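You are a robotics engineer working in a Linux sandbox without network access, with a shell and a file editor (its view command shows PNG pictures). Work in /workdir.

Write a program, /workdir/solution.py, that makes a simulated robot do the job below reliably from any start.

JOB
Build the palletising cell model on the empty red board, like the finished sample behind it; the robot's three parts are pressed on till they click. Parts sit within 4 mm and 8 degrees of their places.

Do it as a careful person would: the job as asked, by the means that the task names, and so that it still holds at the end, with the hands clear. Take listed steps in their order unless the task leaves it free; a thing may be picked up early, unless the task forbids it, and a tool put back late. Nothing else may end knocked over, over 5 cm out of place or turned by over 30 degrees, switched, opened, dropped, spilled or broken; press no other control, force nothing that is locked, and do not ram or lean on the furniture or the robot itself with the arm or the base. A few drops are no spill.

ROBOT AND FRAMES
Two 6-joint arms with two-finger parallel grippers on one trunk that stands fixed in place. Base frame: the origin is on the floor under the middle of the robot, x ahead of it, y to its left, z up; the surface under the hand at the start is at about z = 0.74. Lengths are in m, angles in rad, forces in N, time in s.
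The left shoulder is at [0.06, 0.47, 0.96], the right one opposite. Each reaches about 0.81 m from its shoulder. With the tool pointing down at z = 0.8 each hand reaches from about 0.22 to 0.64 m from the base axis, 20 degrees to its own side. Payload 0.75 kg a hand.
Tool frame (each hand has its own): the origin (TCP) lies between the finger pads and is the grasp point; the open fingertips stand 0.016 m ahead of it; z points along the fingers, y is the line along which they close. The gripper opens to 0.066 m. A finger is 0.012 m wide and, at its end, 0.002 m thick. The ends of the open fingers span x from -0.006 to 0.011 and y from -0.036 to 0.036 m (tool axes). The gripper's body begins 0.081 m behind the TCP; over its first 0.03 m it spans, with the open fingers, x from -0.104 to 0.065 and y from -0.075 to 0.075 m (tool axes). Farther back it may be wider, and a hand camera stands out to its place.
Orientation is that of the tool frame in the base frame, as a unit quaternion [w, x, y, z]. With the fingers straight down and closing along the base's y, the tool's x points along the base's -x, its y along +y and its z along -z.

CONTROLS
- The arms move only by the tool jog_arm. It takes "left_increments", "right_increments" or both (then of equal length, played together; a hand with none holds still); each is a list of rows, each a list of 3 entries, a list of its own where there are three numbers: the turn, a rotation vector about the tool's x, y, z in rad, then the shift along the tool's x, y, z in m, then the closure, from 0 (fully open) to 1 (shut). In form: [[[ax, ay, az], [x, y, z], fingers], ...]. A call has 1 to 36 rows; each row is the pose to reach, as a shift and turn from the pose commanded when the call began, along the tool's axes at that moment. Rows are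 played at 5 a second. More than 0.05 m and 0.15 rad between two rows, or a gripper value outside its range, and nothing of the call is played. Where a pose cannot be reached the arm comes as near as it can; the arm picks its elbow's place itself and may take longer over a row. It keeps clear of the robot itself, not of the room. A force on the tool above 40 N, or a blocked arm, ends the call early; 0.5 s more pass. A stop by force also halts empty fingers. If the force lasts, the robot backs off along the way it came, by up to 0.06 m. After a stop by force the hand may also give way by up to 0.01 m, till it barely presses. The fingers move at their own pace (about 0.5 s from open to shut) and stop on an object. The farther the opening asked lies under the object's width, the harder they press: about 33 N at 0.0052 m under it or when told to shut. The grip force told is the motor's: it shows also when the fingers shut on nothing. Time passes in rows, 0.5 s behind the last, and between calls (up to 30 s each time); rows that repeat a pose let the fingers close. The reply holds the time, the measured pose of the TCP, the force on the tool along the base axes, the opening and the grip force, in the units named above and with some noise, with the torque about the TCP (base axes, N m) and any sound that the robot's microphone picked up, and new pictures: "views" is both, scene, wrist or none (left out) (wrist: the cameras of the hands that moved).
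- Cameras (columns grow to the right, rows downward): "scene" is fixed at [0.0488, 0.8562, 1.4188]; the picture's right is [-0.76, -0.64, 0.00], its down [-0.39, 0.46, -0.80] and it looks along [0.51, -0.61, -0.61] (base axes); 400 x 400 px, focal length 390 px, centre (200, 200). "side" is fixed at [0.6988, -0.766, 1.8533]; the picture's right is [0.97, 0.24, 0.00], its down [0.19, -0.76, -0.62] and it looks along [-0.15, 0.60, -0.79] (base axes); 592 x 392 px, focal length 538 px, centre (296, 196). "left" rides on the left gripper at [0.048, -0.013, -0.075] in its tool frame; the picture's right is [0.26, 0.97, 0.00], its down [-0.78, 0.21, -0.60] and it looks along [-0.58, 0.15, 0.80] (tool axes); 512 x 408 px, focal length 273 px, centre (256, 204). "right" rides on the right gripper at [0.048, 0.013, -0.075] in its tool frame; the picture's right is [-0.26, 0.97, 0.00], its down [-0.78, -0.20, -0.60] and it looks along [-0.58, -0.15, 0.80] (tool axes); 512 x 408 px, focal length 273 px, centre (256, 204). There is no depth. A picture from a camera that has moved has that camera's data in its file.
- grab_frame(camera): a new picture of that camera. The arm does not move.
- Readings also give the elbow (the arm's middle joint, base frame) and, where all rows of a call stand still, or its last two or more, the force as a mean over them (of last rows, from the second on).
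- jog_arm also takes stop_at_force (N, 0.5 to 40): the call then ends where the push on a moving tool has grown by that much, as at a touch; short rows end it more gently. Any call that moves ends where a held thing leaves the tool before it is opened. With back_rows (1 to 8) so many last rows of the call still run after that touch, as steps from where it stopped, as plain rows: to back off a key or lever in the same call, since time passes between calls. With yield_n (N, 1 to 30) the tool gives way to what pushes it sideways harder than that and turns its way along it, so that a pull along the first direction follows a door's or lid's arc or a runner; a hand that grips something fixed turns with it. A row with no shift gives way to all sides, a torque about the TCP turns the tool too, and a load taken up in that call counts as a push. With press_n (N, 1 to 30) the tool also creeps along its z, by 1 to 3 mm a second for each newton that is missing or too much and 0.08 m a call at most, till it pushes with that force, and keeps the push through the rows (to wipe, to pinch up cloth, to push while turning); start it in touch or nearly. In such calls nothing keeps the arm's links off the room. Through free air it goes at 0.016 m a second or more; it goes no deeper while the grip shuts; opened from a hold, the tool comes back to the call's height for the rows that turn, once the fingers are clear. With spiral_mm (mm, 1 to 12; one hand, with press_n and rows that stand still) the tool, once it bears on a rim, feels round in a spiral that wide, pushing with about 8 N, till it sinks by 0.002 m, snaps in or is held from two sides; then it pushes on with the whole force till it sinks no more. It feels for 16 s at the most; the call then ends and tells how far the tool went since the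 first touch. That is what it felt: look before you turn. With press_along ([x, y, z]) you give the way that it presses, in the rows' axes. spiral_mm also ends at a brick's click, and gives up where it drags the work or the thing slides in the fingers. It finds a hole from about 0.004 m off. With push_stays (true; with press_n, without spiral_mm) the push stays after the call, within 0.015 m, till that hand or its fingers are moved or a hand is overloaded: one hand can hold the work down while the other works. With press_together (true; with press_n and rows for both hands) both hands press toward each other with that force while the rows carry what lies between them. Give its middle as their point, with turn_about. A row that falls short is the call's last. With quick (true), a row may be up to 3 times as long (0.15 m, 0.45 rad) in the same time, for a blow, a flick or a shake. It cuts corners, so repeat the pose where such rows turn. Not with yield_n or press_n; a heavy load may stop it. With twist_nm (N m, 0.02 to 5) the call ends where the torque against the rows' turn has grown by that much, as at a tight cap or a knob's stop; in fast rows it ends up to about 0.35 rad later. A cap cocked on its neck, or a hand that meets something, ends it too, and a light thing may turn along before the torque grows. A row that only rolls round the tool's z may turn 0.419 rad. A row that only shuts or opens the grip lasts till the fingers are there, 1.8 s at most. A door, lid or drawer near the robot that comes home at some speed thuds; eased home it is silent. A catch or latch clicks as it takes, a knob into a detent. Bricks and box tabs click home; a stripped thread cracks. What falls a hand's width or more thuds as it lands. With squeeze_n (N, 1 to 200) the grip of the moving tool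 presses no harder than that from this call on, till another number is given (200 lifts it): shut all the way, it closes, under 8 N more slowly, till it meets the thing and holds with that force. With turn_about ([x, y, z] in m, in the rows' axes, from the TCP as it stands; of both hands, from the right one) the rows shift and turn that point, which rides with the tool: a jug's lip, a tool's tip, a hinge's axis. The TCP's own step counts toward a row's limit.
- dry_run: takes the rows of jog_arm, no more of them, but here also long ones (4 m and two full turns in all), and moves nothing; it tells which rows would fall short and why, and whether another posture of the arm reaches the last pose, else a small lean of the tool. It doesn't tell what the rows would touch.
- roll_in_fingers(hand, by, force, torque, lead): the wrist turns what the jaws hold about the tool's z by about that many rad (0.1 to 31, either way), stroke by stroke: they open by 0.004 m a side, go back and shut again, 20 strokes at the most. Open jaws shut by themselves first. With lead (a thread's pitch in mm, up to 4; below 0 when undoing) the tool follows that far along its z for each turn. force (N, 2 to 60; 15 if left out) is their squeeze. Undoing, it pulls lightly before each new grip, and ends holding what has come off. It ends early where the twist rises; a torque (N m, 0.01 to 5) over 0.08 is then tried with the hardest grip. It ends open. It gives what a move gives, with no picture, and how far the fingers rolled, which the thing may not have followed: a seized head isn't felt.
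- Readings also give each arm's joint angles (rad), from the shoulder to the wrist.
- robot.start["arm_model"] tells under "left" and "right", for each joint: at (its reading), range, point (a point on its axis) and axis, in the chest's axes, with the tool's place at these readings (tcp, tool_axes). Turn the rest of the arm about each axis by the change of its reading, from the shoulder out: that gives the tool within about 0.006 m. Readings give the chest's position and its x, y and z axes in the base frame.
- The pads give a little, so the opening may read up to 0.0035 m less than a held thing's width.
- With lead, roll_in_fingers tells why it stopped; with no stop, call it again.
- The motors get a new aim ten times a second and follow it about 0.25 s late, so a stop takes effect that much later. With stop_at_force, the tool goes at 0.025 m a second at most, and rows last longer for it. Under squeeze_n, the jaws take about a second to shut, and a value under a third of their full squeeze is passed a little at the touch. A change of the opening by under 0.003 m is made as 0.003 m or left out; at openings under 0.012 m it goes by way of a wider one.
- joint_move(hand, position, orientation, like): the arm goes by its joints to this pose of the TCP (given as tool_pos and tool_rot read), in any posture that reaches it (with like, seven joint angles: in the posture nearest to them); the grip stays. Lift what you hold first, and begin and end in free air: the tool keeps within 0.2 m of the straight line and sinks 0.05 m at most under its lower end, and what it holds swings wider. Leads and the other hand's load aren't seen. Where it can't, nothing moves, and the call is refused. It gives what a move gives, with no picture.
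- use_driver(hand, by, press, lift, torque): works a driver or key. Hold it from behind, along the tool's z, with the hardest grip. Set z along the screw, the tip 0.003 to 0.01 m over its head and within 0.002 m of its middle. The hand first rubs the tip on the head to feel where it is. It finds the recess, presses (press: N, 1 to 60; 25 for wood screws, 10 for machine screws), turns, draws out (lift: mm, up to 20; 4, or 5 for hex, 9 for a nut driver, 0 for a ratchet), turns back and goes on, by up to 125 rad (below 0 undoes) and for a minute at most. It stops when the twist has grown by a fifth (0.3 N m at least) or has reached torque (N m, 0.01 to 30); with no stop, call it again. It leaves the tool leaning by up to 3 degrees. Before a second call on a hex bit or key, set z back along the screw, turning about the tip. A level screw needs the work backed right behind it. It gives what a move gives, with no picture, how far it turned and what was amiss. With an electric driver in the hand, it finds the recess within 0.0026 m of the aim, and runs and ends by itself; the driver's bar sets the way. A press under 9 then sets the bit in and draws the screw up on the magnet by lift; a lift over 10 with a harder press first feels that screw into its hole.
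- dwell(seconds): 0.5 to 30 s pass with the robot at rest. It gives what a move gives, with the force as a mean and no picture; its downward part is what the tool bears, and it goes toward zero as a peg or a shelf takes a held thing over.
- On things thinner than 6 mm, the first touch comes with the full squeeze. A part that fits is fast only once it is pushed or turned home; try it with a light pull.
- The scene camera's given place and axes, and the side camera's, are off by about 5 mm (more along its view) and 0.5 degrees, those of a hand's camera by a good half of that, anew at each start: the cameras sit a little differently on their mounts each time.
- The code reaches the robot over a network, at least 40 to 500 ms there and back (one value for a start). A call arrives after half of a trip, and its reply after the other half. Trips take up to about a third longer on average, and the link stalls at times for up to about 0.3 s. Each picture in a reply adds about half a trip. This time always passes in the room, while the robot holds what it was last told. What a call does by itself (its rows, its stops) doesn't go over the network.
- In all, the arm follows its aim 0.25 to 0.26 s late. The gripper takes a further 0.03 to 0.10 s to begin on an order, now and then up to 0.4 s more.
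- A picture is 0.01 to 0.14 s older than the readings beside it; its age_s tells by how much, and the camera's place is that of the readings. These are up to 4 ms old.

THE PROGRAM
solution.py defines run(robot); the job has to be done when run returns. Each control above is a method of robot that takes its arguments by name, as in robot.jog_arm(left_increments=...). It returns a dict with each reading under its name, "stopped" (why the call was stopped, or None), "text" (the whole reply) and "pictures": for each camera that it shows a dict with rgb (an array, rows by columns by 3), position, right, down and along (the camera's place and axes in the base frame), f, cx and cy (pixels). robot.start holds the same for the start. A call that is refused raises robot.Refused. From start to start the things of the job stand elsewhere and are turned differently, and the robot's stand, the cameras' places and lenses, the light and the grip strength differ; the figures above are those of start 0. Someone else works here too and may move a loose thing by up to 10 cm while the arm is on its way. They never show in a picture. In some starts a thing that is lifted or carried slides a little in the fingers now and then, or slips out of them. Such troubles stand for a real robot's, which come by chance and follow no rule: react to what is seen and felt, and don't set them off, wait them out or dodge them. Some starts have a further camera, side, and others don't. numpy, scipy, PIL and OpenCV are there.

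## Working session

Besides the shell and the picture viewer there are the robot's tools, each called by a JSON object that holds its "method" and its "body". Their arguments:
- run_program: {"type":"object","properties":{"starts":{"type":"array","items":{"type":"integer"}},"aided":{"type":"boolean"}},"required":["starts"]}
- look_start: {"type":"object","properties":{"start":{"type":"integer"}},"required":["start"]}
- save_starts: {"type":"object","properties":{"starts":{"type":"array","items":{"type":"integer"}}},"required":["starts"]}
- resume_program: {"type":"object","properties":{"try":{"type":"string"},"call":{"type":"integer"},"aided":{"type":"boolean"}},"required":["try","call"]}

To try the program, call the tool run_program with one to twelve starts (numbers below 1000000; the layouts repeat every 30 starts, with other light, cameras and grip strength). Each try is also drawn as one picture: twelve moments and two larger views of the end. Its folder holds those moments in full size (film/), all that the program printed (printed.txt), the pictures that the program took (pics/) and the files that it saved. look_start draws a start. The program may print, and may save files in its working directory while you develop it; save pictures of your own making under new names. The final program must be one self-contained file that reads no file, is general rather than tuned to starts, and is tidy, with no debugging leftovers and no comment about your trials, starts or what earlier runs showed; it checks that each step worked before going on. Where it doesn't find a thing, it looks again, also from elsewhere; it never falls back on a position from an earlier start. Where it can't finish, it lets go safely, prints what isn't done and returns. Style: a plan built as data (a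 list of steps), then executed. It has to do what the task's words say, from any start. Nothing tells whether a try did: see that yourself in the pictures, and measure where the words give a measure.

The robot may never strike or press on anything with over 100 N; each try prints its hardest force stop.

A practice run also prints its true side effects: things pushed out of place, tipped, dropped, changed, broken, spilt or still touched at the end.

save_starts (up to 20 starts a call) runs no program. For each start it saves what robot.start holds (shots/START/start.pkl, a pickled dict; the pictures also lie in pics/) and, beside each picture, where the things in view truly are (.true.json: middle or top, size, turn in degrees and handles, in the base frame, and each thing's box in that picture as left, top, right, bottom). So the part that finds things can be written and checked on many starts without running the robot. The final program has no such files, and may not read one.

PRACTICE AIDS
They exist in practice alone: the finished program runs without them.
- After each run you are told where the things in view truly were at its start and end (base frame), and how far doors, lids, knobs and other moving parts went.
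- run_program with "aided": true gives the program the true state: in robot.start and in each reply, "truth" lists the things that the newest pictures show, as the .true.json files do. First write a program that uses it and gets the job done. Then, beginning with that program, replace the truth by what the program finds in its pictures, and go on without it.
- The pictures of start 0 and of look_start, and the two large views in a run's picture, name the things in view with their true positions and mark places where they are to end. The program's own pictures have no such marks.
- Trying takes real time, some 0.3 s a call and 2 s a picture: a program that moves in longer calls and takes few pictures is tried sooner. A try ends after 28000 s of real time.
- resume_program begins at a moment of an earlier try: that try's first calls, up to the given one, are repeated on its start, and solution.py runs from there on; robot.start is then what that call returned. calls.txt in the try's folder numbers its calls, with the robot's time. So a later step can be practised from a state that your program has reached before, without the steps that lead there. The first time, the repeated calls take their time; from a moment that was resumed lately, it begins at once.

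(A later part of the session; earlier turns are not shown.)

```bash
cd /workdir; cat src/g_arm.py src/h_kinds.py src/i_room.py
```

```text
# ---------------------------------------------------------------- moving an arm

SAG = np.array([0, -2.7, -1.0, -10, -5.5, -15]) * 1e-3
PLAY = np.array([2.8, 5.5, 0.5, 2.5, 3.0, 3.5]) * 1e-3
PLAY_UNDER_LOAD = np.array([0, 1.5, 1.1, 0, 0, 0]) * 1e-3
AIM_NOISE = np.array([1.3, 2.0, 3.5, 2.0, 3.0, 2.0]) * 1e-3
STIFFNESS = np.array([150, 230, 260, 45, 130, 10])
PAD = np.array([0.003, 0.0, 0.008])
WORTH_MOVING = np.array([0.5, 0.8, 1.2, 1.5, 1.5, 2.5]) * 1e-3


def joint_line(start, goal, step):
    return np.linspace(start, goal, int(np.abs(goal - start) @ [1, 1, 0.8, 0.4, 0.4, 0.3] / step) + 2)[1:]


class Arm:
    """One arm. Poses are where the tool truly is; joint play and sag are allowed for."""

    def __init__(self, robot, name, belief):
        self.robot, self.name, self.side = robot, name, SIDES[name]
        self.calibration = Calibration(belief, self.side)
        self.q = None
        self.lag_state, self.lag_cov = np.zeros((6, 2)), np.tile(np.eye(2) * 0.003 ** 2, (6, 1, 1))
        self.read(robot.start)
        self.closure = 1 - min(self.width / FULL_OPENING, 1.0)
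        self.aim = self.q + self.lag(self.q, 0)

    def read(self, reply):
        seven = reply[self.name + "_joint angles"]
        w, x, y, z = reply[self.name + "_tool_rot"]
        self.width, self.force = reply[self.name + "_width"], np.array(reply[self.name + "_contact_force"])
        self.set_reading(pose(Rotation.from_quat([x, y, z, w]).as_matrix(), reply[self.name + "_tool_pos"]),
                         np.delete(seven, 2), 0.9e-3, 0.6e-3)

    def set_reading(self, T, q, turn_noise, joint_noise):
        weight = np.r_[[1 / turn_noise] * 3, [1 / 0.12e-3] * 3]
        chain = links(self.side, q)
        J = jacobian(chain) * weight[:, None]
        q = q + np.linalg.solve(J.T @ J + np.eye(6) / joint_noise ** 2, J.T @ (weight * twist_between(chain.tool, T)))
        travelled = 0.0 if self.q is None else np.abs(q - self.q) @ [1, 1, 1, 0.5, 0.5, 0.3]
        if travelled > 0.005:
            self.calibration.moved_by(travelled)
            self.lag_cov += np.eye(2) * 0.002 ** 2 * min(1, travelled / 0.3)
        self.q = q

    @property
    def pose(self):
        return self.calibration.tool(self.q)

    def slopes(self):
        return self.calibration.slopes(self.q)

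    def lag(self, q, heading):
        """How far the command has to lead each joint that moves the given way (0: rests mid-play)."""
        torque = weight_torques(links(self.side, q))
        play = PLAY + PLAY_UNDER_LOAD * np.abs(torque) + self.lag_state[:, 1]
        return SAG * torque + self.lag_state[:, 0] + heading * np.maximum(play, 0.001)

    def learn_lag(self, lead, heading):
        surprise = lead - self.lag(self.q, heading)
        for j in np.flatnonzero(heading):
            h = np.array([1, heading[j]])
            gain = self.lag_cov[j] @ h / (h @ self.lag_cov[j] @ h + AIM_NOISE[j] ** 2)
            self.lag_state[j] += gain * np.clip(surprise[j], -0.01, 0.01)
            self.lag_cov[j] += np.eye(2) * 0.0003 ** 2 - np.outer(gain, h @ self.lag_cov[j])

    def swing(self, goal):
        """Goes straight by the joints to those readings."""
        heading = np.where(np.abs(goal - self.q) > 0.05, np.sign(goal - self.q), 0)
        aim = np.clip(goal + self.lag(goal, heading), JOINT_LOW + 0.005, JOINT_HIGH - 0.005)
        if min(self.q[4] * np.sign(aim[4]), abs(aim[4])) < 0.12:
            self.pass_straight_wrist(aim)
        self.play([aim] * 3)

    def pass_straight_wrist(self, aim):
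        """Rows cannot tell which way the wrist is to bend, so this goes by joint moves as far as they are taken."""
        for q in joint_line(self.aim, aim, 0.8):
            T = links(self.side, q).tool
            x, y, z, w = Rotation.from_matrix(T[:3, :3]).as_quat().tolist()
            try:
                reply = self.robot.joint_move(hand=self.name, position=T[:3, 3].tolist(), orientation=[w, x, y, z],
                                              like=np.insert(q, 2, 0).tolist())
            except self.robot.Refused:
                self.play([q])
            else:
                self.finish_move(reply, q, True)

    def finish_move(self, reply, aim, free):
        self.read(reply)
        self.aim = self.q if "now the measured one" in reply["text"] else aim
        if self.closure == 1 and self.width < 0.003:
            raise Trouble("there is nothing between the fingers")
        if free and reply["stopped"]:
            raise Trouble(reply["stopped"])

    def play(self, aims, free=True):
        """Plays commanded joint angles as rows, with more rows where they lie far apart; in a free move a stop is trouble."""
        rows = []
        for a, b in zip([self.aim, *aims], aims):
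            span = np.abs(b - a) @ np.linalg.norm(jacobian(links(self.side, (a + b) / 2)).reshape(2, 3, 6), axis=1).T
            rows += list(np.linspace(a, b, int(max(span / [0.14, 0.045])) + 2)[1:])
        for first in range(0, len(rows), 36):
            back, part = inv(links(self.side, self.aim).tool), rows[first:first + 36]
            steps = [back @ links(self.side, aim).tool for aim in part]
            reply = self.robot.jog_arm(**{self.name + "_increments": [
                [rotvec(T[:3, :3]).tolist(), T[:3, 3].tolist(), self.closure] for T in steps]})
            self.finish_move(reply, part[-1], free)
            if reply["stopped"]:
                break
        return reply

    def glide(self, target, step=0.012, free=True):
        """Moves the tool straight to the target, and then rests each joint in the middle of its play."""
        start, q, aims = self.pose, self.q, []
        span = twist_between(start, target)
        count = int(min(30, 1 + max(norm(span[3:]) / step, norm(span[:3]) / 0.07)))
        shares = np.r_[np.arange(1, count) / count, 1 - 0.2 / count, 1]
        heading, anchor = np.zeros(6), self.q
        for share in shares:
            q = self.calibration.joints(blend(start, target, share), q)
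            going = np.abs(q - anchor) > WORTH_MOVING
            heading, anchor = np.where(going, np.sign(q - anchor), heading), np.where(going, q, anchor)
            aims.append(q + self.lag(q, heading))
        self.play(aims + [aims[-1]] * 2 + [q + self.lag(q, 0)], free)
        if free:
            self.learn_lag(aims[-1] - self.q, heading)

    def settle(self, target, tolerance, focus=PAD, step=0.012):
        """Glides to the target and corrects till the readings agree, above all at the focus (tool frame)."""
        for _ in range(5):
            miss, turn = apply(target, focus) - apply(self.pose, focus), twist_between(self.pose, target)[:3]
            if norm(np.r_[miss * [1, 1, 0.6], 0.03 * turn]) < tolerance:
                break
            self.glide(target, step)

    def come(self, target, away, distance, tolerance, focus=PAD):
        """Gets in line with the target, and then comes along that line to the given distance."""
        offset = apply(self.pose, focus) - apply(target, focus)
        if norm(np.cross(offset, away)) > 0.002 and offset @ away > distance + 0.008:
            self.glide(shifted(target, away * (offset @ away)))
        self.settle(shifted(target, away * distance), tolerance, focus)

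    def push(self, q, point, force):
        """Aims so far beyond the readings q that the hand, if it is held there, bears on the point with that force."""
        wrench = np.r_[np.cross(point - self.pose[:3, 3], force), force]
        aim = q + self.lag(q, 0) + jacobian(links(self.side, q)).T @ wrench / STIFFNESS
        return self.play([*np.linspace(self.aim, aim, 4)[1:], aim], False)

    def rest(self):
        self.finish_move(self.robot.dwell(seconds=0.5), self.aim, False)

    def grip(self, opening):
        closure = 1 - min(float(opening) / FULL_OPENING, 1.0)
        if closure != self.closure:
            self.closure = closure
            self.play([self.aim] * 3, False)

    def look(self):
        picture = Picture(self.robot.grab_frame(camera=self.name)["pictures"][self.name])
        self.set_reading(picture.camera @ inv(nominal_mount(self.side)), self.q, 0.3e-3, 0.01)
        return picture


# ---------------------------------------------------------------- how each kind of part is held and where it goes

FINGER_ROOM = 0.014
Grasps = namedtuple("Grasps", "tools widths costs pinches")


def pinch(centre, closing, width, cost=0.0):
    """Where the pads may hold a part (mm), and how poor a hold that is."""
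    return np.array(centre) * MM, unit(np.array(closing, float)), width * MM, cost


class Kind:
    """A kind of thing: its shape, the turns that leave it the same, how it rests and how it is held."""

    def __init__(self, name, pieces, paint, spins=1, pinches=(), lying=(), look_alikes=1):
        self.name, self.paint, self.pinches = name, PAINT[paint], pinches
        self.pieces, self.shape = pieces, Shape(pieces)
        self.spins = np.array([at(yaw=360 * i / spins) for i in range(spins)])
        self.look_alikes = [at(yaw=360 * i / look_alikes) for i in range(look_alikes)]
        self.round = spins > 4
        self.first_rests = (1, 2) if name.endswith("arm") else (0,)
        self.stands = name in ("wheel", "pallet", "cabinet", "base", "upper arm")
        self.rests = [self.rest_on(np.array(down, float)) for down in (-Z, *lying)]

    def rest_on(self, down):
        """The pose in which it lies on level ground, on the face of its hull nearest to that side."""
        faces = ConvexHull(self.shape.corners).equations
        weights = [ConvexHull(piece).volume for piece in self.shape.pieces]
        mass = np.average([piece.mean(0) for piece in self.shape.pieces], 0, weights)
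        faces = faces[faces[:, :3] @ down > math.cos(20 * DEG)]
        face = faces[np.argmax(faces[:, :3] @ mass + faces[:, 3] + 0.02 * faces[:, :3] @ down)]
        return pose(turn_onto(face[:3], -Z), (0, 0, -face[3]))

    def skin(self):
        return self.shape.skin(0.004)

    def load(self):
        return self.shape.skin(0.008)

    def grasps(self):
        """Tool poses in the part's frame at which nothing but the pads touches it."""
        found = []
        for k, (centre, closing, width, cost) in enumerate(self.pinches):
            down = -X if abs(closing[2]) > 0.9 else unit(closing * closing[2] - Z)
            for y, angle in itertools.product((closing, -closing)[:1 if self.round else 2], range(0, 360, 10)):
                z = rot(y * angle * DEG) @ down
                R = np.array([np.cross(y, z), y, z]).T
                tool = pose(R, centre - R @ PAD)
                x, across_pads, z = apply(inv(tool), self.skin).T
                beside_finger = (z < 0.0155) & (x < 0.009 + 0.2 * (0.0155 - z)) & (x > -0.001 - 0.35 * (0.0155 - z))
                if not (z < -0.061).any() and np.abs(across_pads[beside_finger]).max() < width / 2 + 0.0009:
                    found.append((tool, width, cost, k))
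        return Grasps(*map(np.array, zip(*found)))


def spokes(z, width, cost=0.0):
    return [pinch((0, 0, z), rot_z(a * DEG)[:, 0], width, cost) for a in range(0, 180, 15)]


BEAM = (0.982, 0, 0.191)
KINDS = {kind.name: kind for kind in (
    Kind("board", BOARD, "red"),
    Kind("fence rack", FENCE_RACK, "slate", 2),
    Kind("rod rack", ROD_RACK, "slate", 2),
    Kind("wheel", WHEEL, "cheese", 24, [pinch((0, 0, 13), Y, 41), pinch((0, 0, 16), Y, 41, 0.5),
                                        pinch((8, 0, 12), Z, 24, 1.5)], [X]),
    Kind("post", POST, "black", 24, [pinch((0, 0, z), Y, 10, cost) for z, cost in (
        (95, 0.3), (88, 0), (70, 0), (50, 0), (30, 0.3), (12, 0.5))], [X]),
    Kind("beacon", BEACON, "white", 24, [pinch((0, 0, 90), Y, 15), pinch((0, 0, 78), Y, 15)] + [
        pinch((0, 0, z), Y, 12.2, 0.3) for z in (50, 32, 14)], [X]),
    Kind("pallet", PALLET, "black", 2, [pinch((0, y, z), X, 56, abs(y) / 60 + (z - 12) / 8)
                                        for y in (0, -20, 20, -38, 38) for z in (12, 15)]
         + [pinch((x, y, 7.8), Z, 15.6, 1.5) for x, y in ((18, 0), (0, 38))], [X, Y]),
    Kind("fence", FENCE, "yellow", 2, [pinch((x, 0, z), Y, 9, cost) for x, z, cost in (
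        (0, 75, 0), (-18, 75, 0.1), (18, 75, 0.1), (-34, 75, 0.2), (34, 75, 0.2), (-35, 55, 0.4), (35, 55, 0.4),
        (-35, 32, 0.5), (35, 32, 0.5), (-33, 9, 0.5), (33, 9, 0.5), (0, 8, 0.5))], [Y]),
    Kind("cabinet", CABINET, "grey", 1, [pinch((x, 0, z), Y, 32, abs(x) / 60) for x in (0, -14, 14) for z in (72, 45, 16)]
         + [pinch((0, 0, z), X, 50, 0.2) for z in (72, 45, 16)], [X, -X, Y, -Y, Z], 2),
    Kind("base", BASE, "black", 1, spokes(27, 39.6) + [
        pinch((0, 0, 43), axis, 16, 0.8) for axis in (X, Y)] + [
        pinch((0, 0, 9), axis, 46, 1.0) for axis in (X, Y)], [X, -X, Y, -Y], 4),
    Kind("upper arm", UPPER_ARM, "cream", 1, [
        pinch((0, 0, 40), Y, 33.2, 0.2), pinch((-2, 0, 66), Y, 19.6), pinch((-4, 0, 82), Y, 19.6, 0.1),
        pinch((-6, 0, 93), Y, 19.6, 0.3), pinch((-2.7, 0, 65), BEAM, 22.6, 0.2), pinch((-5.6, 0, 80), BEAM, 22.6, 0.2),
        pinch((-7.9, 0, 92), BEAM, 22.6, 0.4),
        pinch((0, 0, 6), Y, 31, 0.6)] + spokes(18.3, 38.2, 0.5)[::2], [Y, -Y, X, -X]),
    Kind("forearm", FOREARM, "cream", 1, [
        pinch((0, 0, 30.3), Y, 28.8), pinch((0, 0, 7), Y, 25.9, 0.6)] + [
        pinch((x, 0, 40.5), Y, 14.4, x / 100) for x in (48, 70, 95)] + [
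        pinch((x, 0, z), (-0.03, 0, 1), width, x / 100) for x, z, width in ((48, 40.2, 15.4), (70, 40.8, 14.4), (95, 41.5, 13.3))],
        [Y, -Y, Z]),
)}

Step = namedtuple("Step", "name kind seat depth after clicks aside", defaults=((), False, (0, 0, 0)))
BASE_HEIGHT, UPPER_ARM_HEIGHT = 35.4, 101.8
UPPER_ARM_SEAT = at(*BASE_SEAT, DECK + BASE_HEIGHT)
PLAN = (
    [Step(f"magazine wheel {i + 1}", "wheel", at(*MAGAZINE, DECK + 15 + 24 * i), 0.0, (f"magazine wheel {i}",)[:i])
       for i in range(3)]
    + [Step(f"post {i + 1}", "post", at(*seat, DECK), 0.014, ("magazine wheel 3",), aside=(*(seat - MAGAZINE) * 0.3 * MM, 0))
       for i, seat in enumerate(POST_SEATS)]
    + [Step("pallet", "pallet", at(*PALLET_SEAT, DECK), 0.005)]
    + [Step(f"pallet wheel {i + 1}", "wheel", at(*PALLET_SEAT, DECK + 15.8) @ at(y=y), 0.0, ("pallet",))
       for i, y in enumerate((24, -24))]
    + [Step("base", "base", at(*BASE_SEAT, DECK), 0.010, clicks=True)]
    + [Step("beacon", "beacon", at(*BEACON_SEAT, DECK), 0.014),
       Step("cabinet", "cabinet", at(*CABINET_SEAT, DECK), 0.010)]
    + [Step(f"fence {i + 1}", "fence", at(x, y, DECK, yaw), 0.010) for i, (x, y, yaw) in enumerate(FENCE_SEATS)]
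    + [Step("upper arm", "upper arm", UPPER_ARM_SEAT, 0.012, ("base",), True),
       Step("forearm", "forearm", UPPER_ARM_SEAT @ at(-9.7, 0, UPPER_ARM_HEIGHT), 0.012, ("upper arm",), True)])
KINDS["sample"] = Kind("sample", moved(BOARD[:2] + PLINTH + [
    piece for step in PLAN for piece in moved(KINDS[step.kind].pieces, step.seat)], at(z=PLINTH_HEIGHT)), "red")
RACKS = {"fence rack": [("fence", slot) for slot in FENCE_RACK_SLOTS],
         "rod rack": list(zip(("post", "post", "post", "beacon"), ROD_RACK_SLOTS))}
LOOSE = ["board", "sample", *RACKS, *["wheel"] * 5, "forearm", "upper arm", "cabinet", "pallet", "base"]


# ---------------------------------------------------------------- room for the hands

def spaced(shape, spacing):
    points = shape.skin(spacing)
    return points[shape.distance(points, 0.01) > -1e-4]


BODY = Shape(HAND_BODY)
BODY_POINTS = spaced(BODY, 0.018)
FINGER = Shape(finger_pieces(0)[:2])
FINGER_POINTS = np.vstack([FINGER.corners[:4], [p for p in spaced(FINGER, 0.005) if p[2] > -0.015],
                           [p for p in spaced(FINGER, 0.009) if p[2] <= -0.015]])
HAND_BALLS = np.array([(0, y, -0.095, 0.042) for y in (-0.05, 0, 0.05)] + [
    (-0.075, 0, -0.106, 0.045), (0.042, 0, -0.103, 0.04), (0, 0, -0.145, 0.055), (0, 0, -0.2, 0.06)])
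SURROUNDINGS = Shape(painted("unknown", [box(0, 200, -950, 950, 0, 100), box(950, 1150, -950, 950, 0, 500),
                                        box(0, 1150, 800, 950, 0, 500), box(0, 1150, -950, -800, 0, 500)])), pose(p=TABLE_Z * Z)
UNSEEN = Shape(painted("unknown", [box(0, 1150, -950, 950, 0, 115), box(660, 1150, -450, 450, 0, 270)])), pose(p=TABLE_Z * Z)
MARGINS = ((0.021, 1), (0.012, 10), (0.003, 100))


def opening_for(width):
    return np.minimum(width + FINGER_ROOM, FULL_OPENING)


def finger_points(opening):
    """Points on both fingers, for one opening or many."""
    one = FINGER_POINTS + np.asarray(opening)[..., None, None] / 2 * Y
    return np.concatenate([one, one * [1, -1, 1]], -2)


def apply_all(poses, points):
    return points @ poses[..., :3, :3].swapaxes(-1, -2) + poses[..., None, :3, 3]


def arm_balls(side, tools):
    """Balls (centre and radius) that cover the hand's body and the forearm, for many tool poses."""
    hand = apply_all(tools, HAND_BALLS[:, :3])
    wrist, top = hand[..., -1, :], shoulder(side)
    out = unit(wrist - top)
    half = np.linalg.norm(wrist - top, axis=-1, keepdims=True) / 2
    elbow = top + half * out + np.sqrt(np.maximum(FORE_LINK ** 2 - half ** 2, 0)) * unit(Z - out * out[..., 2:])
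    forearm = wrist[..., None, :] + np.linspace(0.2, 1, 5)[:, None] * (elbow - wrist)[..., None, :]
    return np.concatenate([hand, forearm], -2), np.r_[HAND_BALLS[:, 3], [0.05] * 5]


def balls_apart(a, b):
    gaps = np.linalg.norm(a[0][..., :, None, :] - b[0][..., None, :, :], axis=-1) - a[1][:, None] - b[1]
    return gaps.min((-1, -2))


class Relief:
    """The heights of all that stands on the table. What is above it can be reached from straight above."""
    CELL, CORNER, CELLS = 0.0015, np.array([0.1, -0.95]), np.array([700, 1270])

    def __init__(self, scene):
        top = np.zeros(self.CELLS, np.uint16)
        pieces = [apply(T, corners) for shape, T in [SURROUNDINGS, *scene] for corners in shape.pieces]
        for corners in sorted(pieces, key=lambda corners: corners[:, 2].max()):
            outline_ = np.round((corners[:, :2] - self.CORNER)[:, ::-1] / self.CELL * 8).astype(np.int32)
            height = max(0, round((corners[:, 2].max() - TABLE_Z) * 1e4))
            cv2.fillConvexPoly(top, cv2.convexHull(outline_), height, cv2.LINE_8, 3)
        self.grown = [top]
        for i in range(16):
            self.grown.append(cv2.dilate(self.grown[-1], cv2.getStructuringElement(1 - i % 2, (3, 3))))

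    def gap(self, points, margin):
        """How far the points are above the relief, when that is grown sideways by the margin."""
        cells = np.clip(((points[..., :2] - self.CORNER) / self.CELL + 0.5).astype(int), 0, self.CELLS - 1)
        return points[..., 2] - TABLE_Z - 1e-4 * self.grown[round(margin / self.CELL)][cells[..., 0], cells[..., 1]]

    def body_gap(self, side, tools, margin):
        centres, radii = arm_balls(side, tools)
        under_forearm = self.gap(centres[..., -5:, :], 0.024) - radii[-5:]
        return np.minimum(self.gap(apply_all(tools, BODY_POINTS), margin).min(-1), under_forearm.min(-1))

    def crowding(self, side, tools, carried):
        """0 where the hand and the points it carries (fingers and load) are well clear, over 100 where they touch."""
        points = apply_all(tools, carried)
        return sum(weight * (np.minimum(self.gap(points, margin).min(-1), self.body_gap(side, tools, margin)) < margin)
                   for margin, weight in MARGINS)


def posture_costs(arm, tools, lenient=False):
    """How awkward each tool pose is for the arm (inf: out of reach), and the joint readings for it."""
    q = arm.calibration.postures(tools)
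    room = np.minimum(q - JOINT_LOW, JOINT_HIGH - q).min(-1)
    bend, pitch = q[..., 2] + arm.calibration.state[2] - ELBOW_OFFSET, np.abs(q[..., 4])
    strict = 0.0 if lenient else 1.0
    ok = (room > 0.03 + 0.05 * strict) & (bend > 0.17 + 0.11 * strict) & (pitch > 0.15 + 0.08 * strict)
    cost = (2 * np.maximum(0.25 - room, 0) + 2 * np.maximum(0.6 - bend, 0) + 2 * np.maximum(0.6 - pitch, 0)
            + 0.15 * q[..., 3] ** 2 + 0.02 * q[..., 5] ** 2 + 0.5 * (q[..., 4] < 0))
    cost = np.where(ok, cost, np.inf)
    best = cost.argmin(-1)
    return cost.min(-1), np.take_along_axis(q, best[..., None, None], -2)[..., 0, :]


def hold_costs(arm, tools, widths, relief, lenient=False):
    """How poor it is to take or let go of a part with the tool at each pose (inf: not possible)."""
    costs = np.full(len(tools), np.inf)
    i = np.flatnonzero((tools[:, 2, 2] < -0.15) & (np.abs(tools[:, 2, 1]) < (0.42 if lenient else 0.3)))
    cost, q = posture_costs(arm, tools[i], lenient)
    higher = tools[i].copy()
    higher[:, 2, 3] += 0.035
    cost_higher, q_higher = posture_costs(arm, higher, True)
    ok = np.isfinite(cost + cost_higher) & (np.abs(q - q_higher).max(-1) < 0.8)
    i, cost = i[ok], cost[ok]
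    ok = relief.body_gap(arm.side, tools[i], 0.009 if lenient else 0.012) > (0.003 if lenient else 0.007)
    i, cost = i[ok], cost[ok]
    points = apply_all(tools[i], np.concatenate([finger_points(opening_for(widths[i])), finger_points(widths[i])], -2))
    gap = relief.gap(points, 0.0 if lenient else 0.0015).min(-1)
    tight = 0.6 * (relief.gap(points, 0.0045).min(-1) < 0) + 0.3 * (relief.body_gap(arm.side, tools[i], 0.021) < 0.015)
    tilt, camera_low = np.arccos(np.minimum(-tools[i, 2, 2], 1)), np.maximum(-tools[i, 2, 0], 0)
    cost += tight + 200 * np.maximum(0.003 - gap, 0) + 0.9 * tilt ** 2 + camera_low + 2 * np.abs(tools[i, 2, 1])
    costs[i] = np.where(gap > (-0.002 if lenient else 0.001), cost, np.inf)
    return costs


def hands_apart(giver, giver_width, taker, taker_width):
    """The least gap between two hands on one part, while one comes and the other goes; fingers count double."""
    T = inv(giver) @ taker
    slides = [T, shifted(T, -0.025 * T[:3, 2]), shifted(T, 0.025 * Z)]
    theirs = np.vstack([finger_points(opening_for(taker_width)), finger_points(taker_width)])
    theirs, body = (np.vstack([apply(S, points) for S in slides]) for points in (theirs, BODY_POINTS))
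    tips = [fingers(round(w / MM)) for w in (giver_width, float(opening_for(giver_width)))]
    return min(BODY.distance(np.vstack([theirs, body]), 0.05).min(), tips[1].distance(body, 0.05).min(),
               2 * min(shape.distance(theirs, 0.025).min() for shape in tips))
```

```bash
cd /workdir; cat src/j_routes.py src/k_world.py
```

```text
# ---------------------------------------------------------------- routes: which hand takes a part, how, and by way of what

Hold = namedtuple("Hold", "arm tool width cost")
Route = namedtuple("Route", "cost hold then", defaults=(None,))
Put = namedtuple("Put", "pose final")
Pass = namedtuple("Pass", "giver_pose taker")
TRANSFER_COST = 2.0


@functools.lru_cache(maxsize=None)
def meeting_poses(side):
    """Poses of a hand that holds a part out to the other one."""
    return np.array([pose(rot_z((90 * side + turn) * DEG) @ rot_y((90 + dip) * DEG) @ rot_z(roll * DEG), (x, y, z))
                     for x in (0.36, 0.44) for y in (-0.08, 0, 0.08) for z in (0.9, 0.98, 1.06)
                     for turn in range(-75, 31, 15) for turn in [turn * side] for dip in range(-15, 76, 15)
                     for roll in range(0, 360, 30)])


class Router:
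    """Finds the cheapest way to bring a part to its place: directly, by way of the table, or from hand to hand."""

    def __init__(self, arms, kind, relief, goal, clicks):
        self.arms, self.kind, self.relief, self.goal, self.clicks = arms, kind, relief, goal, clicks
        self.all_holds = [Hold(arm, *grasp) for arm in arms for grasp in zip(*kind.grasps[:3])]
        self.meetings = {}

    def rate(self, holds, T, lenient=False):
        """Each hold's cost with the part at T, and the turn of the part that suits it best."""
        costs, spins = np.full((len(holds), len(self.kind.spins)), np.inf), self.kind.spins
        for arm in self.arms:
            i = [k for k, hold in enumerate(holds) if hold.arm is arm]
            if i:
                tools = T @ spins @ np.array([holds[k].tool for k in i])[:, None]
                widths = np.repeat([holds[k].width for k in i], len(spins))
                costs[i] = hold_costs(arm, tools.reshape(-1, 4, 4), widths, self.relief, lenient).reshape(len(i), -1)
        return costs.min(1), spins[costs.argmin(1)]

    def picks(self, T, lenient=False):
        """The ways to pick the part up at T, best first."""
        costs, spins = self.rate(self.all_holds, T, lenient)
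        return sorted([Hold(h.arm, spin @ h.tool, h.width, h.cost + cost)
                       for h, cost, spin in zip(self.all_holds, costs, spins) if cost < np.inf], key=lambda h: h.cost)

    def finishes(self, holds, lenient=False):
        """Routes by which these holds put the part straight in its place."""
        costs, spins = self.rate(holds, shifted(self.goal, 0.002 * Z), lenient)
        if self.clicks:
            off_axis = np.array([norm(apply(hold.tool, PAD)[:2]) for hold in holds])
            costs = np.where(off_axis < 0.012, 1.5 * costs + 80 * off_axis, np.inf)
        return sorted([Route(h.cost + cost, h, Put(self.goal @ spin, True))
                       for h, cost, spin in zip(holds, costs, spins) if cost < np.inf], key=lambda route: route.cost)

    def spots(self):
        """Free and level places between the arms at which the part can stand."""
        foot = self.kind.load * [1, 1, 0]
        places = [(x, y) for x in np.arange(0.33, 0.6, 0.015) for y in np.arange(-0.21, 0.22, 0.015)]
        places.sort(key=lambda p: math.hypot(p[0] - 0.06, abs(p[1]) + 0.47))
        found = []
        for yaw in range(0, 1 if self.kind.round else 360 // len(self.kind.spins), 30):
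            poses = np.array([pose(rot_z(yaw * DEG), (x, y, TABLE_Z)) for x, y in places])
            points = apply_all(poses, foot)
            highest, lowest = -self.relief.gap(points, 0.009).min(1), -self.relief.gap(points * 1.0, 0).max(1)
            poses[:, 2, 3] += highest
            taken = []
            for T in poses[(highest - lowest < 0.001) & (highest < DECK * MM + 0.002)]:
                if len(taken) < (12 if self.kind.round else 4) and all(norm(T[:3, 3] - U[:3, 3]) > 0.04 for U in taken):
                    taken.append(T)
            found += taken
        return found

    def by_table(self, holds, onward, lenient):
        best = Route(np.inf, None)
        holds, onward = varied(holds, 16), varied(onward, 16)
        for T in self.spots() if self.kind.stands and onward else ():
            second = self.rate([route.hold for route in onward], T)[0] + [route.cost for route in onward]
            if second.min() + holds[0].cost + TRANSFER_COST < best.cost:
                first, spins = self.rate(holds, T, lenient)
                first += [hold.cost for hold in holds]
                i, cost = first.argmin(), first.min() + second.min() + TRANSFER_COST
                if cost < best.cost:
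                    best = Route(cost, holds[i], Put(T @ spins[i], False))
        return best

    def meeting(self, giver, taker):
        """The giver's best tool pose for a handover, and its cost."""
        if giver.arm not in self.meetings:
            poses = meeting_poses(giver.arm.side)
            costs = posture_costs(giver.arm, poses)[0] + 3 * (poses[:, 2, 3] - 0.9)
            self.meetings[giver.arm] = poses[costs < 2], costs[costs < 2]
        poses, costs = self.meetings[giver.arm]
        theirs = poses @ (inv(giver.tool) @ taker.tool)
        their_costs, q = posture_costs(taker.arm, theirs)
        costs = costs + their_costs
        carried = np.vstack([finger_points(FULL_OPENING), apply(inv(giver.tool), self.kind.load)])
        for i in np.argsort(costs)[:min(60, np.isfinite(costs).sum())]:
            back, their_back = (T @ pose(p=-0.06 * Z) for T in (poses[i], theirs[i]))
            their_back_cost, back_q = posture_costs(taker.arm, their_back, True)
            mine, others = arm_balls(giver.arm.side, poses[i]), arm_balls(taker.arm.side, theirs[i])
            if (np.isfinite(their_back_cost + posture_costs(giver.arm, back, True)[0]) and np.abs(back_q - q[i]).max() < 1
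                    and balls_apart(mine, (others[0][-6:], others[1][-6:])) > 0.03
                    and balls_apart((mine[0][-6:], mine[1][-6:]), others) > 0.03
                    and not self.relief.crowding(giver.arm.side, np.array([poses[i], back]), carried).any()
                    and not self.relief.crowding(taker.arm.side, np.array([theirs[i], their_back]),
                                                 finger_points(FULL_OPENING)).any()):
                return poses[i], costs[i]
        return None, np.inf

    def by_air(self, holds, onward, lenient, patience=400):
        best = Route(np.inf, None)
        spins = self.kind.spins[::3 if self.kind.round else 1]
        takers = [(route.hold._replace(tool=spin @ route.hold.tool), route.cost) for route in onward for spin in spins]
        if not takers:
            return best
        a, b = np.array([hold.tool for hold in holds]), np.array([hold.tool for hold, _ in takers])
        facing = a[:, :3, 2] @ b[:, :3, 2].T
        apart = np.linalg.norm(apply_all(a, PAD[None]) - apply_all(b, PAD[None])[:, 0], axis=2)
        other = np.array([hold.arm.side for hold in holds])[:, None] != [hold.arm.side for hold, _ in takers]
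        costs = np.add.outer([hold.cost for hold in holds], [cost for _, cost in takers]) + TRANSFER_COST
        costs = np.where(other & (facing < 0.4) & (apart > 0.018), costs + 0.5 * (facing + 1), np.inf)
        order = np.argsort(costs, axis=None)[:min(20000, np.isfinite(costs).sum())]
        for i, j in zip(*np.unravel_index(order, costs.shape)):
            if costs[i, j] + 0.3 > best.cost or patience <= 0:
                break
            giver, taker = holds[i], takers[j][0]
            bodies = [(apply(hold.tool, HAND_BALLS[:, :3]), HAND_BALLS[:, 3]) for hold in (giver, taker)]
            if balls_apart(*bodies) < 0.012:
                continue
            gap, patience = hands_apart(giver.tool, giver.width, taker.tool, taker.width), patience - 1
            if gap > (0.016 if lenient else 0.022):
                T, cost = self.meeting(giver, taker)
                cost, patience = cost + costs[i, j] + 20 * max(0.04 - gap, 0), patience - 8
                if cost < best.cost:
                    best = Route(cost, giver, Pass(T, taker))
        return best

    def route(self, holds, lenient=False):
        """The best route that begins with one of these holds; its cost is inf if there is none."""
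        best = (self.finishes(holds, lenient) + [Route(np.inf, None)])[0]
        if not holds or best.cost < holds[0].cost + TRANSFER_COST + 0.5:
            return best
        onward = self.finishes(self.all_holds)
        options = [best, self.by_table(holds, onward, lenient), self.by_air(holds, onward, lenient)]
        return min(options, key=lambda route: route.cost)


def varied(options, count):
    """The best few holds (or routes) for each arm that are not much alike."""
    chosen = []
    for option in options:
        hold = getattr(option, "hold", option)
        rivals = [h for h in (getattr(o, "hold", o) for o in chosen) if h.arm is hold.arm]
        if len(rivals) < count and all(np.abs(h.tool - hold.tool)[:3].max(0) @ [1, 0, 1, 20] > 0.3 for h in rivals):
            chosen.append(option)
    return chosen


# ---------------------------------------------------------------- the things on the table, as seen

TABLE_X, TABLE_Y = (0.22, 0.95), (-0.72, 0.74)
ON_THE_LEVEL = spread([0.15 * DEG, 0.15 * DEG, 20 * DEG], [0.05, 0.05, 0.2 * MM])
AS_IT_LIES = spread([2 * DEG, 2 * DEG, 20 * DEG], [0.05, 0.05, 1 * MM])
AS_IT_FELL = spread([8 * DEG, 8 * DEG, 20 * DEG], [0.05, 0.05, 4 * MM])
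LEAST_SHARE, SURE_SHARE = 0.38, 0.75
Find = namedtuple("Find", "quality thing view guess cov match")


class Thing(Frame):
    def __init__(self, belief, kind, T=np.eye(4), cov=ON_THE_LEVEL, parent=None):
        super().__init__(belief, T, cov, parent)
        self.kind, self.lost, self.fallen, self.disturbed = kind, parent is None, False, False
        self.evidence, self.hunted = np.zeros(len(kind.look_alikes)), False

    @property
    def held(self):
        return isinstance(self.parent, Arm)

    @property
    def middle(self):
        return apply(self.pose, self.kind.shape.middle)

    def slides(self):
        """Twists by about which it may slide, between the pads or on the level."""
        if self.held:
            tool = self.parent.pose
            (a, normal, b), pivot, turn, shift = tool[:3, :3].T, apply(tool, PAD), 9 * DEG, 5 * MM
        else:
            (a, b, normal), pivot, turn, shift = np.eye(3), self.middle, min(6 * DEG, 8 * MM / self.kind.shape.radius), 6 * MM
        return np.array([np.r_[normal, np.cross(pivot - self.pose[:3, 3], normal)] * turn,
                         np.r_[0, 0, 0, a] * shift, np.r_[0, 0, 0, b] * shift])

    def disturb(self, turn, shift):
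        """It may have slid: by about that much, and now and then by far more."""
        slides = self.slides()
        slides *= np.array([[turn / norm(slides[0, :3])], [shift / norm(slides[1])], [shift / norm(slides[2])]])
        self.loosen(slides.T @ slides)
        self.disturbed = True

    @property
    def known(self):
        return not self.lost and getattr(self.parent, "known", True)

    @property
    def way_known(self):
        """Whether it is sure which way round it lies."""
        return len(self.evidence) == 1 or self.evidence[0] > self.evidence[1:].max() + 25


class View(Frame):
    """A picture, with the pose that its camera had and the hands that may show in it."""

    def __init__(self, picture, camera, arms):
        super().__init__(camera.belief, camera.pose, np.zeros((6, 6)), camera)
        self.attach(None)
        self.picture, self.arm = picture, camera.parent
        picture.camera = self.local
        self.hands = [(shape, inv(self.local) @ arm.pose) for arm in arms
                      for shape in (fingers(round(arm.width / MM)), BODY)[:1 if arm is self.arm else 2]]

    def correct(self, change):
        super().correct(change)
        self.picture.camera = self.local

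    def hands_shown(self):
        return [(shape, self.local @ T) for shape, T in self.hands]

    def sees(self, point, scene):
        """Whether the picture shows that point of the table well, with nothing before it."""
        pixel, depth = self.picture.project(point[None])
        return (0.02 < depth[0] < 0.55 and self.picture.inside(pixel, 60)[0]
                and self.picture.cast(pixel, scene + self.hands_shown())[0][0] > depth[0] - 0.04)

    def shows(self, thing, margin=5):
        pixel, depth = self.picture.project(thing.middle[None])
        return depth[0] > 0.02 and self.picture.inside(pixel, margin)[0]


def in_the_way(picture, shape, T, scene):
    """Those of the scene that may lie before or behind the shape in the picture."""
    def cone(shape, T):
        to = apply(T, shape.middle) - picture.camera[:3, 3]
        return unit(to), math.asin(shape.radius / norm(to)) if shape.radius < norm(to) else math.pi

    way, width = cone(shape, T)
    cones = [cone(*other) for other in scene]
    return [other for other, (w, a) in zip(scene, cones) if math.acos(min(1, w @ way)) < a + width + 0.1]


class World:
    """Takes pictures, finds the things in them and keeps their poses in step with what is seen."""

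    def __init__(self, robot):
        self.belief, self.views, self.cameras = Belief(), [], {}
        self.arms = [Arm(robot, name, self.belief) for name in SIDES]
        self.things = [Thing(self.belief, KINDS[name]) for name in LOOSE]
        self.board = self.things[0]
        in_slot = spread([0.5 * DEG, 0.5 * DEG, 0.5 * DEG], [0.5 * MM, 0.5 * MM, 0.4 * MM])
        self.things += [Thing(self.belief, KINDS[name], slot, in_slot, rack)
                        for rack in self.things for name, slot in RACKS.get(rack.kind.name, ())]

    def mount_camera(self, arm, pictures):
        mount = find_mount(arm.side, pictures)
        self.cameras[arm] = Frame(self.belief, arm.pose @ mount, spread(0.15 * DEG, 0.3 * MM), arm)

    def look(self, arm):
        self.views.append(View(arm.look(), self.cameras[arm], self.arms))
        if len(self.views) > 10:
            self.belief.remove(self.views.pop(0))
        return self.views[-1]

    def other(self, arm):
        return self.arms[arm is self.arms[0]]

    def carried(self, arm):
        """Points on the fingers and on what they hold, in the tool's frame."""
        return np.vstack([finger_points(arm.width)] + [apply(thing.local, thing.kind.load) for thing in self.riders(arm)])

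    def relief(self, but=(), more=()):
        return Relief(self.scene([*but, *(thing for thing in self.things if thing.held)]) + list(more))

    def scene(self, but=()):
        return [(thing.kind.shape, thing.pose) for thing in self.things if thing.known and thing not in but]

    def riders(self, thing):
        return [other for other in self.things if other.parent is thing and not other.lost]

    def slopes_in(self, view, thing):
        return thing.slopes() - slopes_at(view, thing.pose[:3, 3])

    def around(self, thing, view):
        return in_the_way(view.picture, thing.kind.shape, thing.pose, self.scene([thing]) + view.hands_shown())

    def match(self, thing, view, slack=spread(0.2 * DEG, 0.3 * MM), start=None):
        """Fits the thing to the picture, within what is known and the slack."""
        T, shape = thing.pose, thing.kind.shape
        cov = 2 * self.belief.doubt(self.slopes_in(view, thing)) + slack
        distance = max(norm(apply(T, shape.middle) - view.pose[:3, 3]), shape.radius)
        tilt = cov[0, 0] + cov[1, 1] + (0 if thing.kind.round else cov[2, 2])
        blur = math.sqrt(np.trace(cov[3:, 3:]) + tilt * shape.radius ** 2) * view.picture.f / distance
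        around = self.around(thing, view)
        matches = [fit(view.picture, shape, T, cov, around, reach, start) for reach in (3, 6, 12, 24)
                   if reach == 3 or 1.2 * blur < reach <= max(5 * blur, 6) or reach == 24 < blur]
        return max(matches, key=lambda m: m.share - 0.004 * (lambda t: t @ np.linalg.solve(cov, t))(twist_between(T, m.pose)))

    def learn(self, thing, view, match):
        self.belief.learn(self.slopes_in(view, thing), match.info, match.pull)
        if not thing.way_known:
            poses = [thing.pose @ turn for turn in thing.kind.look_alikes]
            thing.evidence += colour_evidence(view.picture, thing.kind.shape, poses, self.around(thing, view))
            best = thing.evidence.argmax()
            thing.turn(thing.kind.look_alikes[best])
            thing.evidence = np.roll(thing.evidence, -best)

    def sight(self, thing, view, may_slide=False):
        """Learns from the picture where the thing is. True: seen; False: not where it should be; None: hidden."""
        if not (thing.known and view.shows(thing, -100 if thing is self.board else 5)):
            return None
        match = self.match(thing, view)
        if match.count < 15:
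            return None
        if may_slide and match.share < (SURE_SHARE if thing.disturbed else LEAST_SHARE + 0.07):
            slides = thing.slides()
            slack = slides.T @ slides + spread(0.3 * DEG, 0.3 * MM)
            slid = max((self.match(thing, view, slack, nudged(thing.pose, twist)) for twist in (np.zeros(6), *slides, *-slides)),
                       key=lambda other: other.share * min(other.count / match.count + 0.2, 1))
            if slid.share > max(match.share + 0.07, LEAST_SHARE + 0.04):
                thing.loosen(slack)
                match = slid
        if match.share > LEAST_SHARE:
            self.learn(thing, view, match)
            thing.disturbed = False
        return match.share > LEAST_SHARE

    def lose(self, thing, fallen=False):
        thing.attach(None)
        thing.lost, thing.fallen = True, thing.fallen or fallen

    def whole(self, thing):
        """The thing's shape with all that rides on it."""
        riders = [piece for rider in self.riders(thing) for piece in moved(rider.kind.pieces, rider.local)]
        return Shape(thing.kind.pieces + riders) if riders else thing.kind.shape

    def leads(self, view, thing, shape):
        """Patches in the picture that may be this thing, with a measure of how promising they are."""
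        picture, found = view.picture, []
        paint = PAINT["yellow"] if PAINT["yellow"] in shape.paint and shape.radius < 0.15 else thing.kind.paint
        for patch in view.backdrop.blobs(paint):
            place = picture.on_level(patch.mean(0)[None], TABLE_Z + 0.01)[0]
            scale = norm(place - picture.camera[:3, 3]) / picture.f
            area = len(patch) * scale ** 2 / shape.radius ** 2
            margin = shape.radius + shape.high.max()
            if (0.04 < area < 6 and scale < 0.003 and TABLE_X[0] - 0.03 < place[0] < TABLE_X[1] + margin
                    and TABLE_Y[0] < place[1] < TABLE_Y[1]):
                rim = cv2.dilate(cv2.fillPoly(np.zeros_like(view.backdrop.paints), [cv2.convexHull(patch)], 1), np.ones((11, 11)))
                cut = (rim * view.backdrop.covered).any() or not picture.inside(patch, 3).all()
                found.append((min(area, 0.8) / scale * (0.4 if cut else 1), patch))
        return found

    def examine(self, view, thing, shape, patch):
        """The best fit of the lost thing to a patch of the picture."""
        picture, kind = view.picture, thing.kind
        pixel, others = patch.mean(0)[None], self.scene() + view.hands_shown()
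        on_deck = self.board.known and (np.abs(apply(inv(self.board.pose), picture.on_level(
            pixel, TABLE_Z + 0.025))[0, :2]) < self.board.kind.shape.high[0, :2]).all()
        level = TABLE_Z + (DECK * MM if on_deck else 0)
        rests = kind.rests if thing.fallen else [kind.rests[i] for i in kind.first_rests]
        guesses = []
        for rest in rests:
            upright = rest[2, 2] > 0.9
            for yaw in range(0, (1 if kind.round else 360 // len(kind.spins)) if upright and shape is kind.shape else 360, 10):
                T = pose(rot_z(yaw * DEG), level * Z) @ rest
                middle = apply(T, shape.middle)
                guesses.append(shifted(T, picture.on_level(pixel, middle[2])[0] - middle))
        size = shape.radius * picture.f / norm(apply(guesses[0], shape.middle) - picture.camera[:3, 3])
        shrink = 4 if size > 110 else 2 if size > 45 else 1
        backdrop = view.backdrop if shrink == 1 else Backdrop(picture, others, shrink)
        reach = max(0.6 * size, np.abs(patch - pixel).max() - 0.5 * size)
        tried, best = [], Find(0, thing, view, None, None, None)
        scored = backdrop.slide(shape, guesses, int(reach / shrink) + 2)
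        for score, _, T in scored:
            if len(tried) == 3 or score < 0.75 * scored[0][0] or score <= 0:
                break
            if any(norm(twist_between(T, U)[:3]) < 25 * DEG for U in tried):
                continue
            tried += [T]
            T = backdrop.slide(shape, [T @ pose(rot(T[2, :3] * a * DEG)) for a in (-4, 0, 4)], 6)[0][2]
            cov = AS_IT_FELL if thing.fallen else ON_THE_LEVEL if T[2, 2] > 0.999 else AS_IT_LIES
            seen = cov + self.belief.doubt(slopes_at(view, T[:3, 3]))
            match = fit(picture, shape, T, seen, in_the_way(picture, shape, T, others), 24 if shrink > 2 else 12)
            colours = (backdrop.slide(shape, [match.pose], 1) + [(0, 0)])[0][1]
            quality = match.share * math.sqrt(max(colours, 0)) * match.count / (match.count + 3)
            if quality > best.quality and self.has_room(thing, shape, match.pose):
                best = Find(quality, thing, view, T, cov, match)
        return best

    def has_room(self, thing, shape, T):
        """Whether the thing would lie on the table there, and not inside another."""
        x, y, _ = apply(T, shape.middle)
        points = apply(T, (shape.low + shape.high) / 2)
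        return (TABLE_X[0] < x < TABLE_X[1] and TABLE_Y[0] < y < TABLE_Y[1]
                and not any((other.distance(apply(inv(U), points), 0.01) < -0.004).mean() > 0.3 for other, U in self.scene()))

    def accept(self, find, views):
        thing = find.thing
        thing.put(find.guess, find.cov)
        thing.lost, thing.evidence[:] = False, 0
        self.learn(thing, find.view, find.match)
        for view in views:
            if view is not find.view:
                self.sight(thing, view)
            view.backdrop = None

    def search(self, thing, views, least=0.3):
        """Looks for a lost thing in the pictures; tells whether it was found."""
        shape, leads, finds = self.whole(thing), [], []
        for view in views:
            view.backdrop = Backdrop(view.picture, self.scene() + view.hands_shown())
            leads += [(promise, view, patch) for promise, patch in self.leads(view, thing, shape)]
        for _, view, patch in sorted(leads, key=lambda lead: -lead[0])[:8]:
            finds.append(self.examine(view, thing, shape, patch))
            if finds[-1].quality > 0.5:
                break
        self.finds = finds
        best = max(finds, key=lambda find: find.quality, default=None)
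        if best and best.quality > least:
            self.accept(best, views)
        return not thing.lost
```

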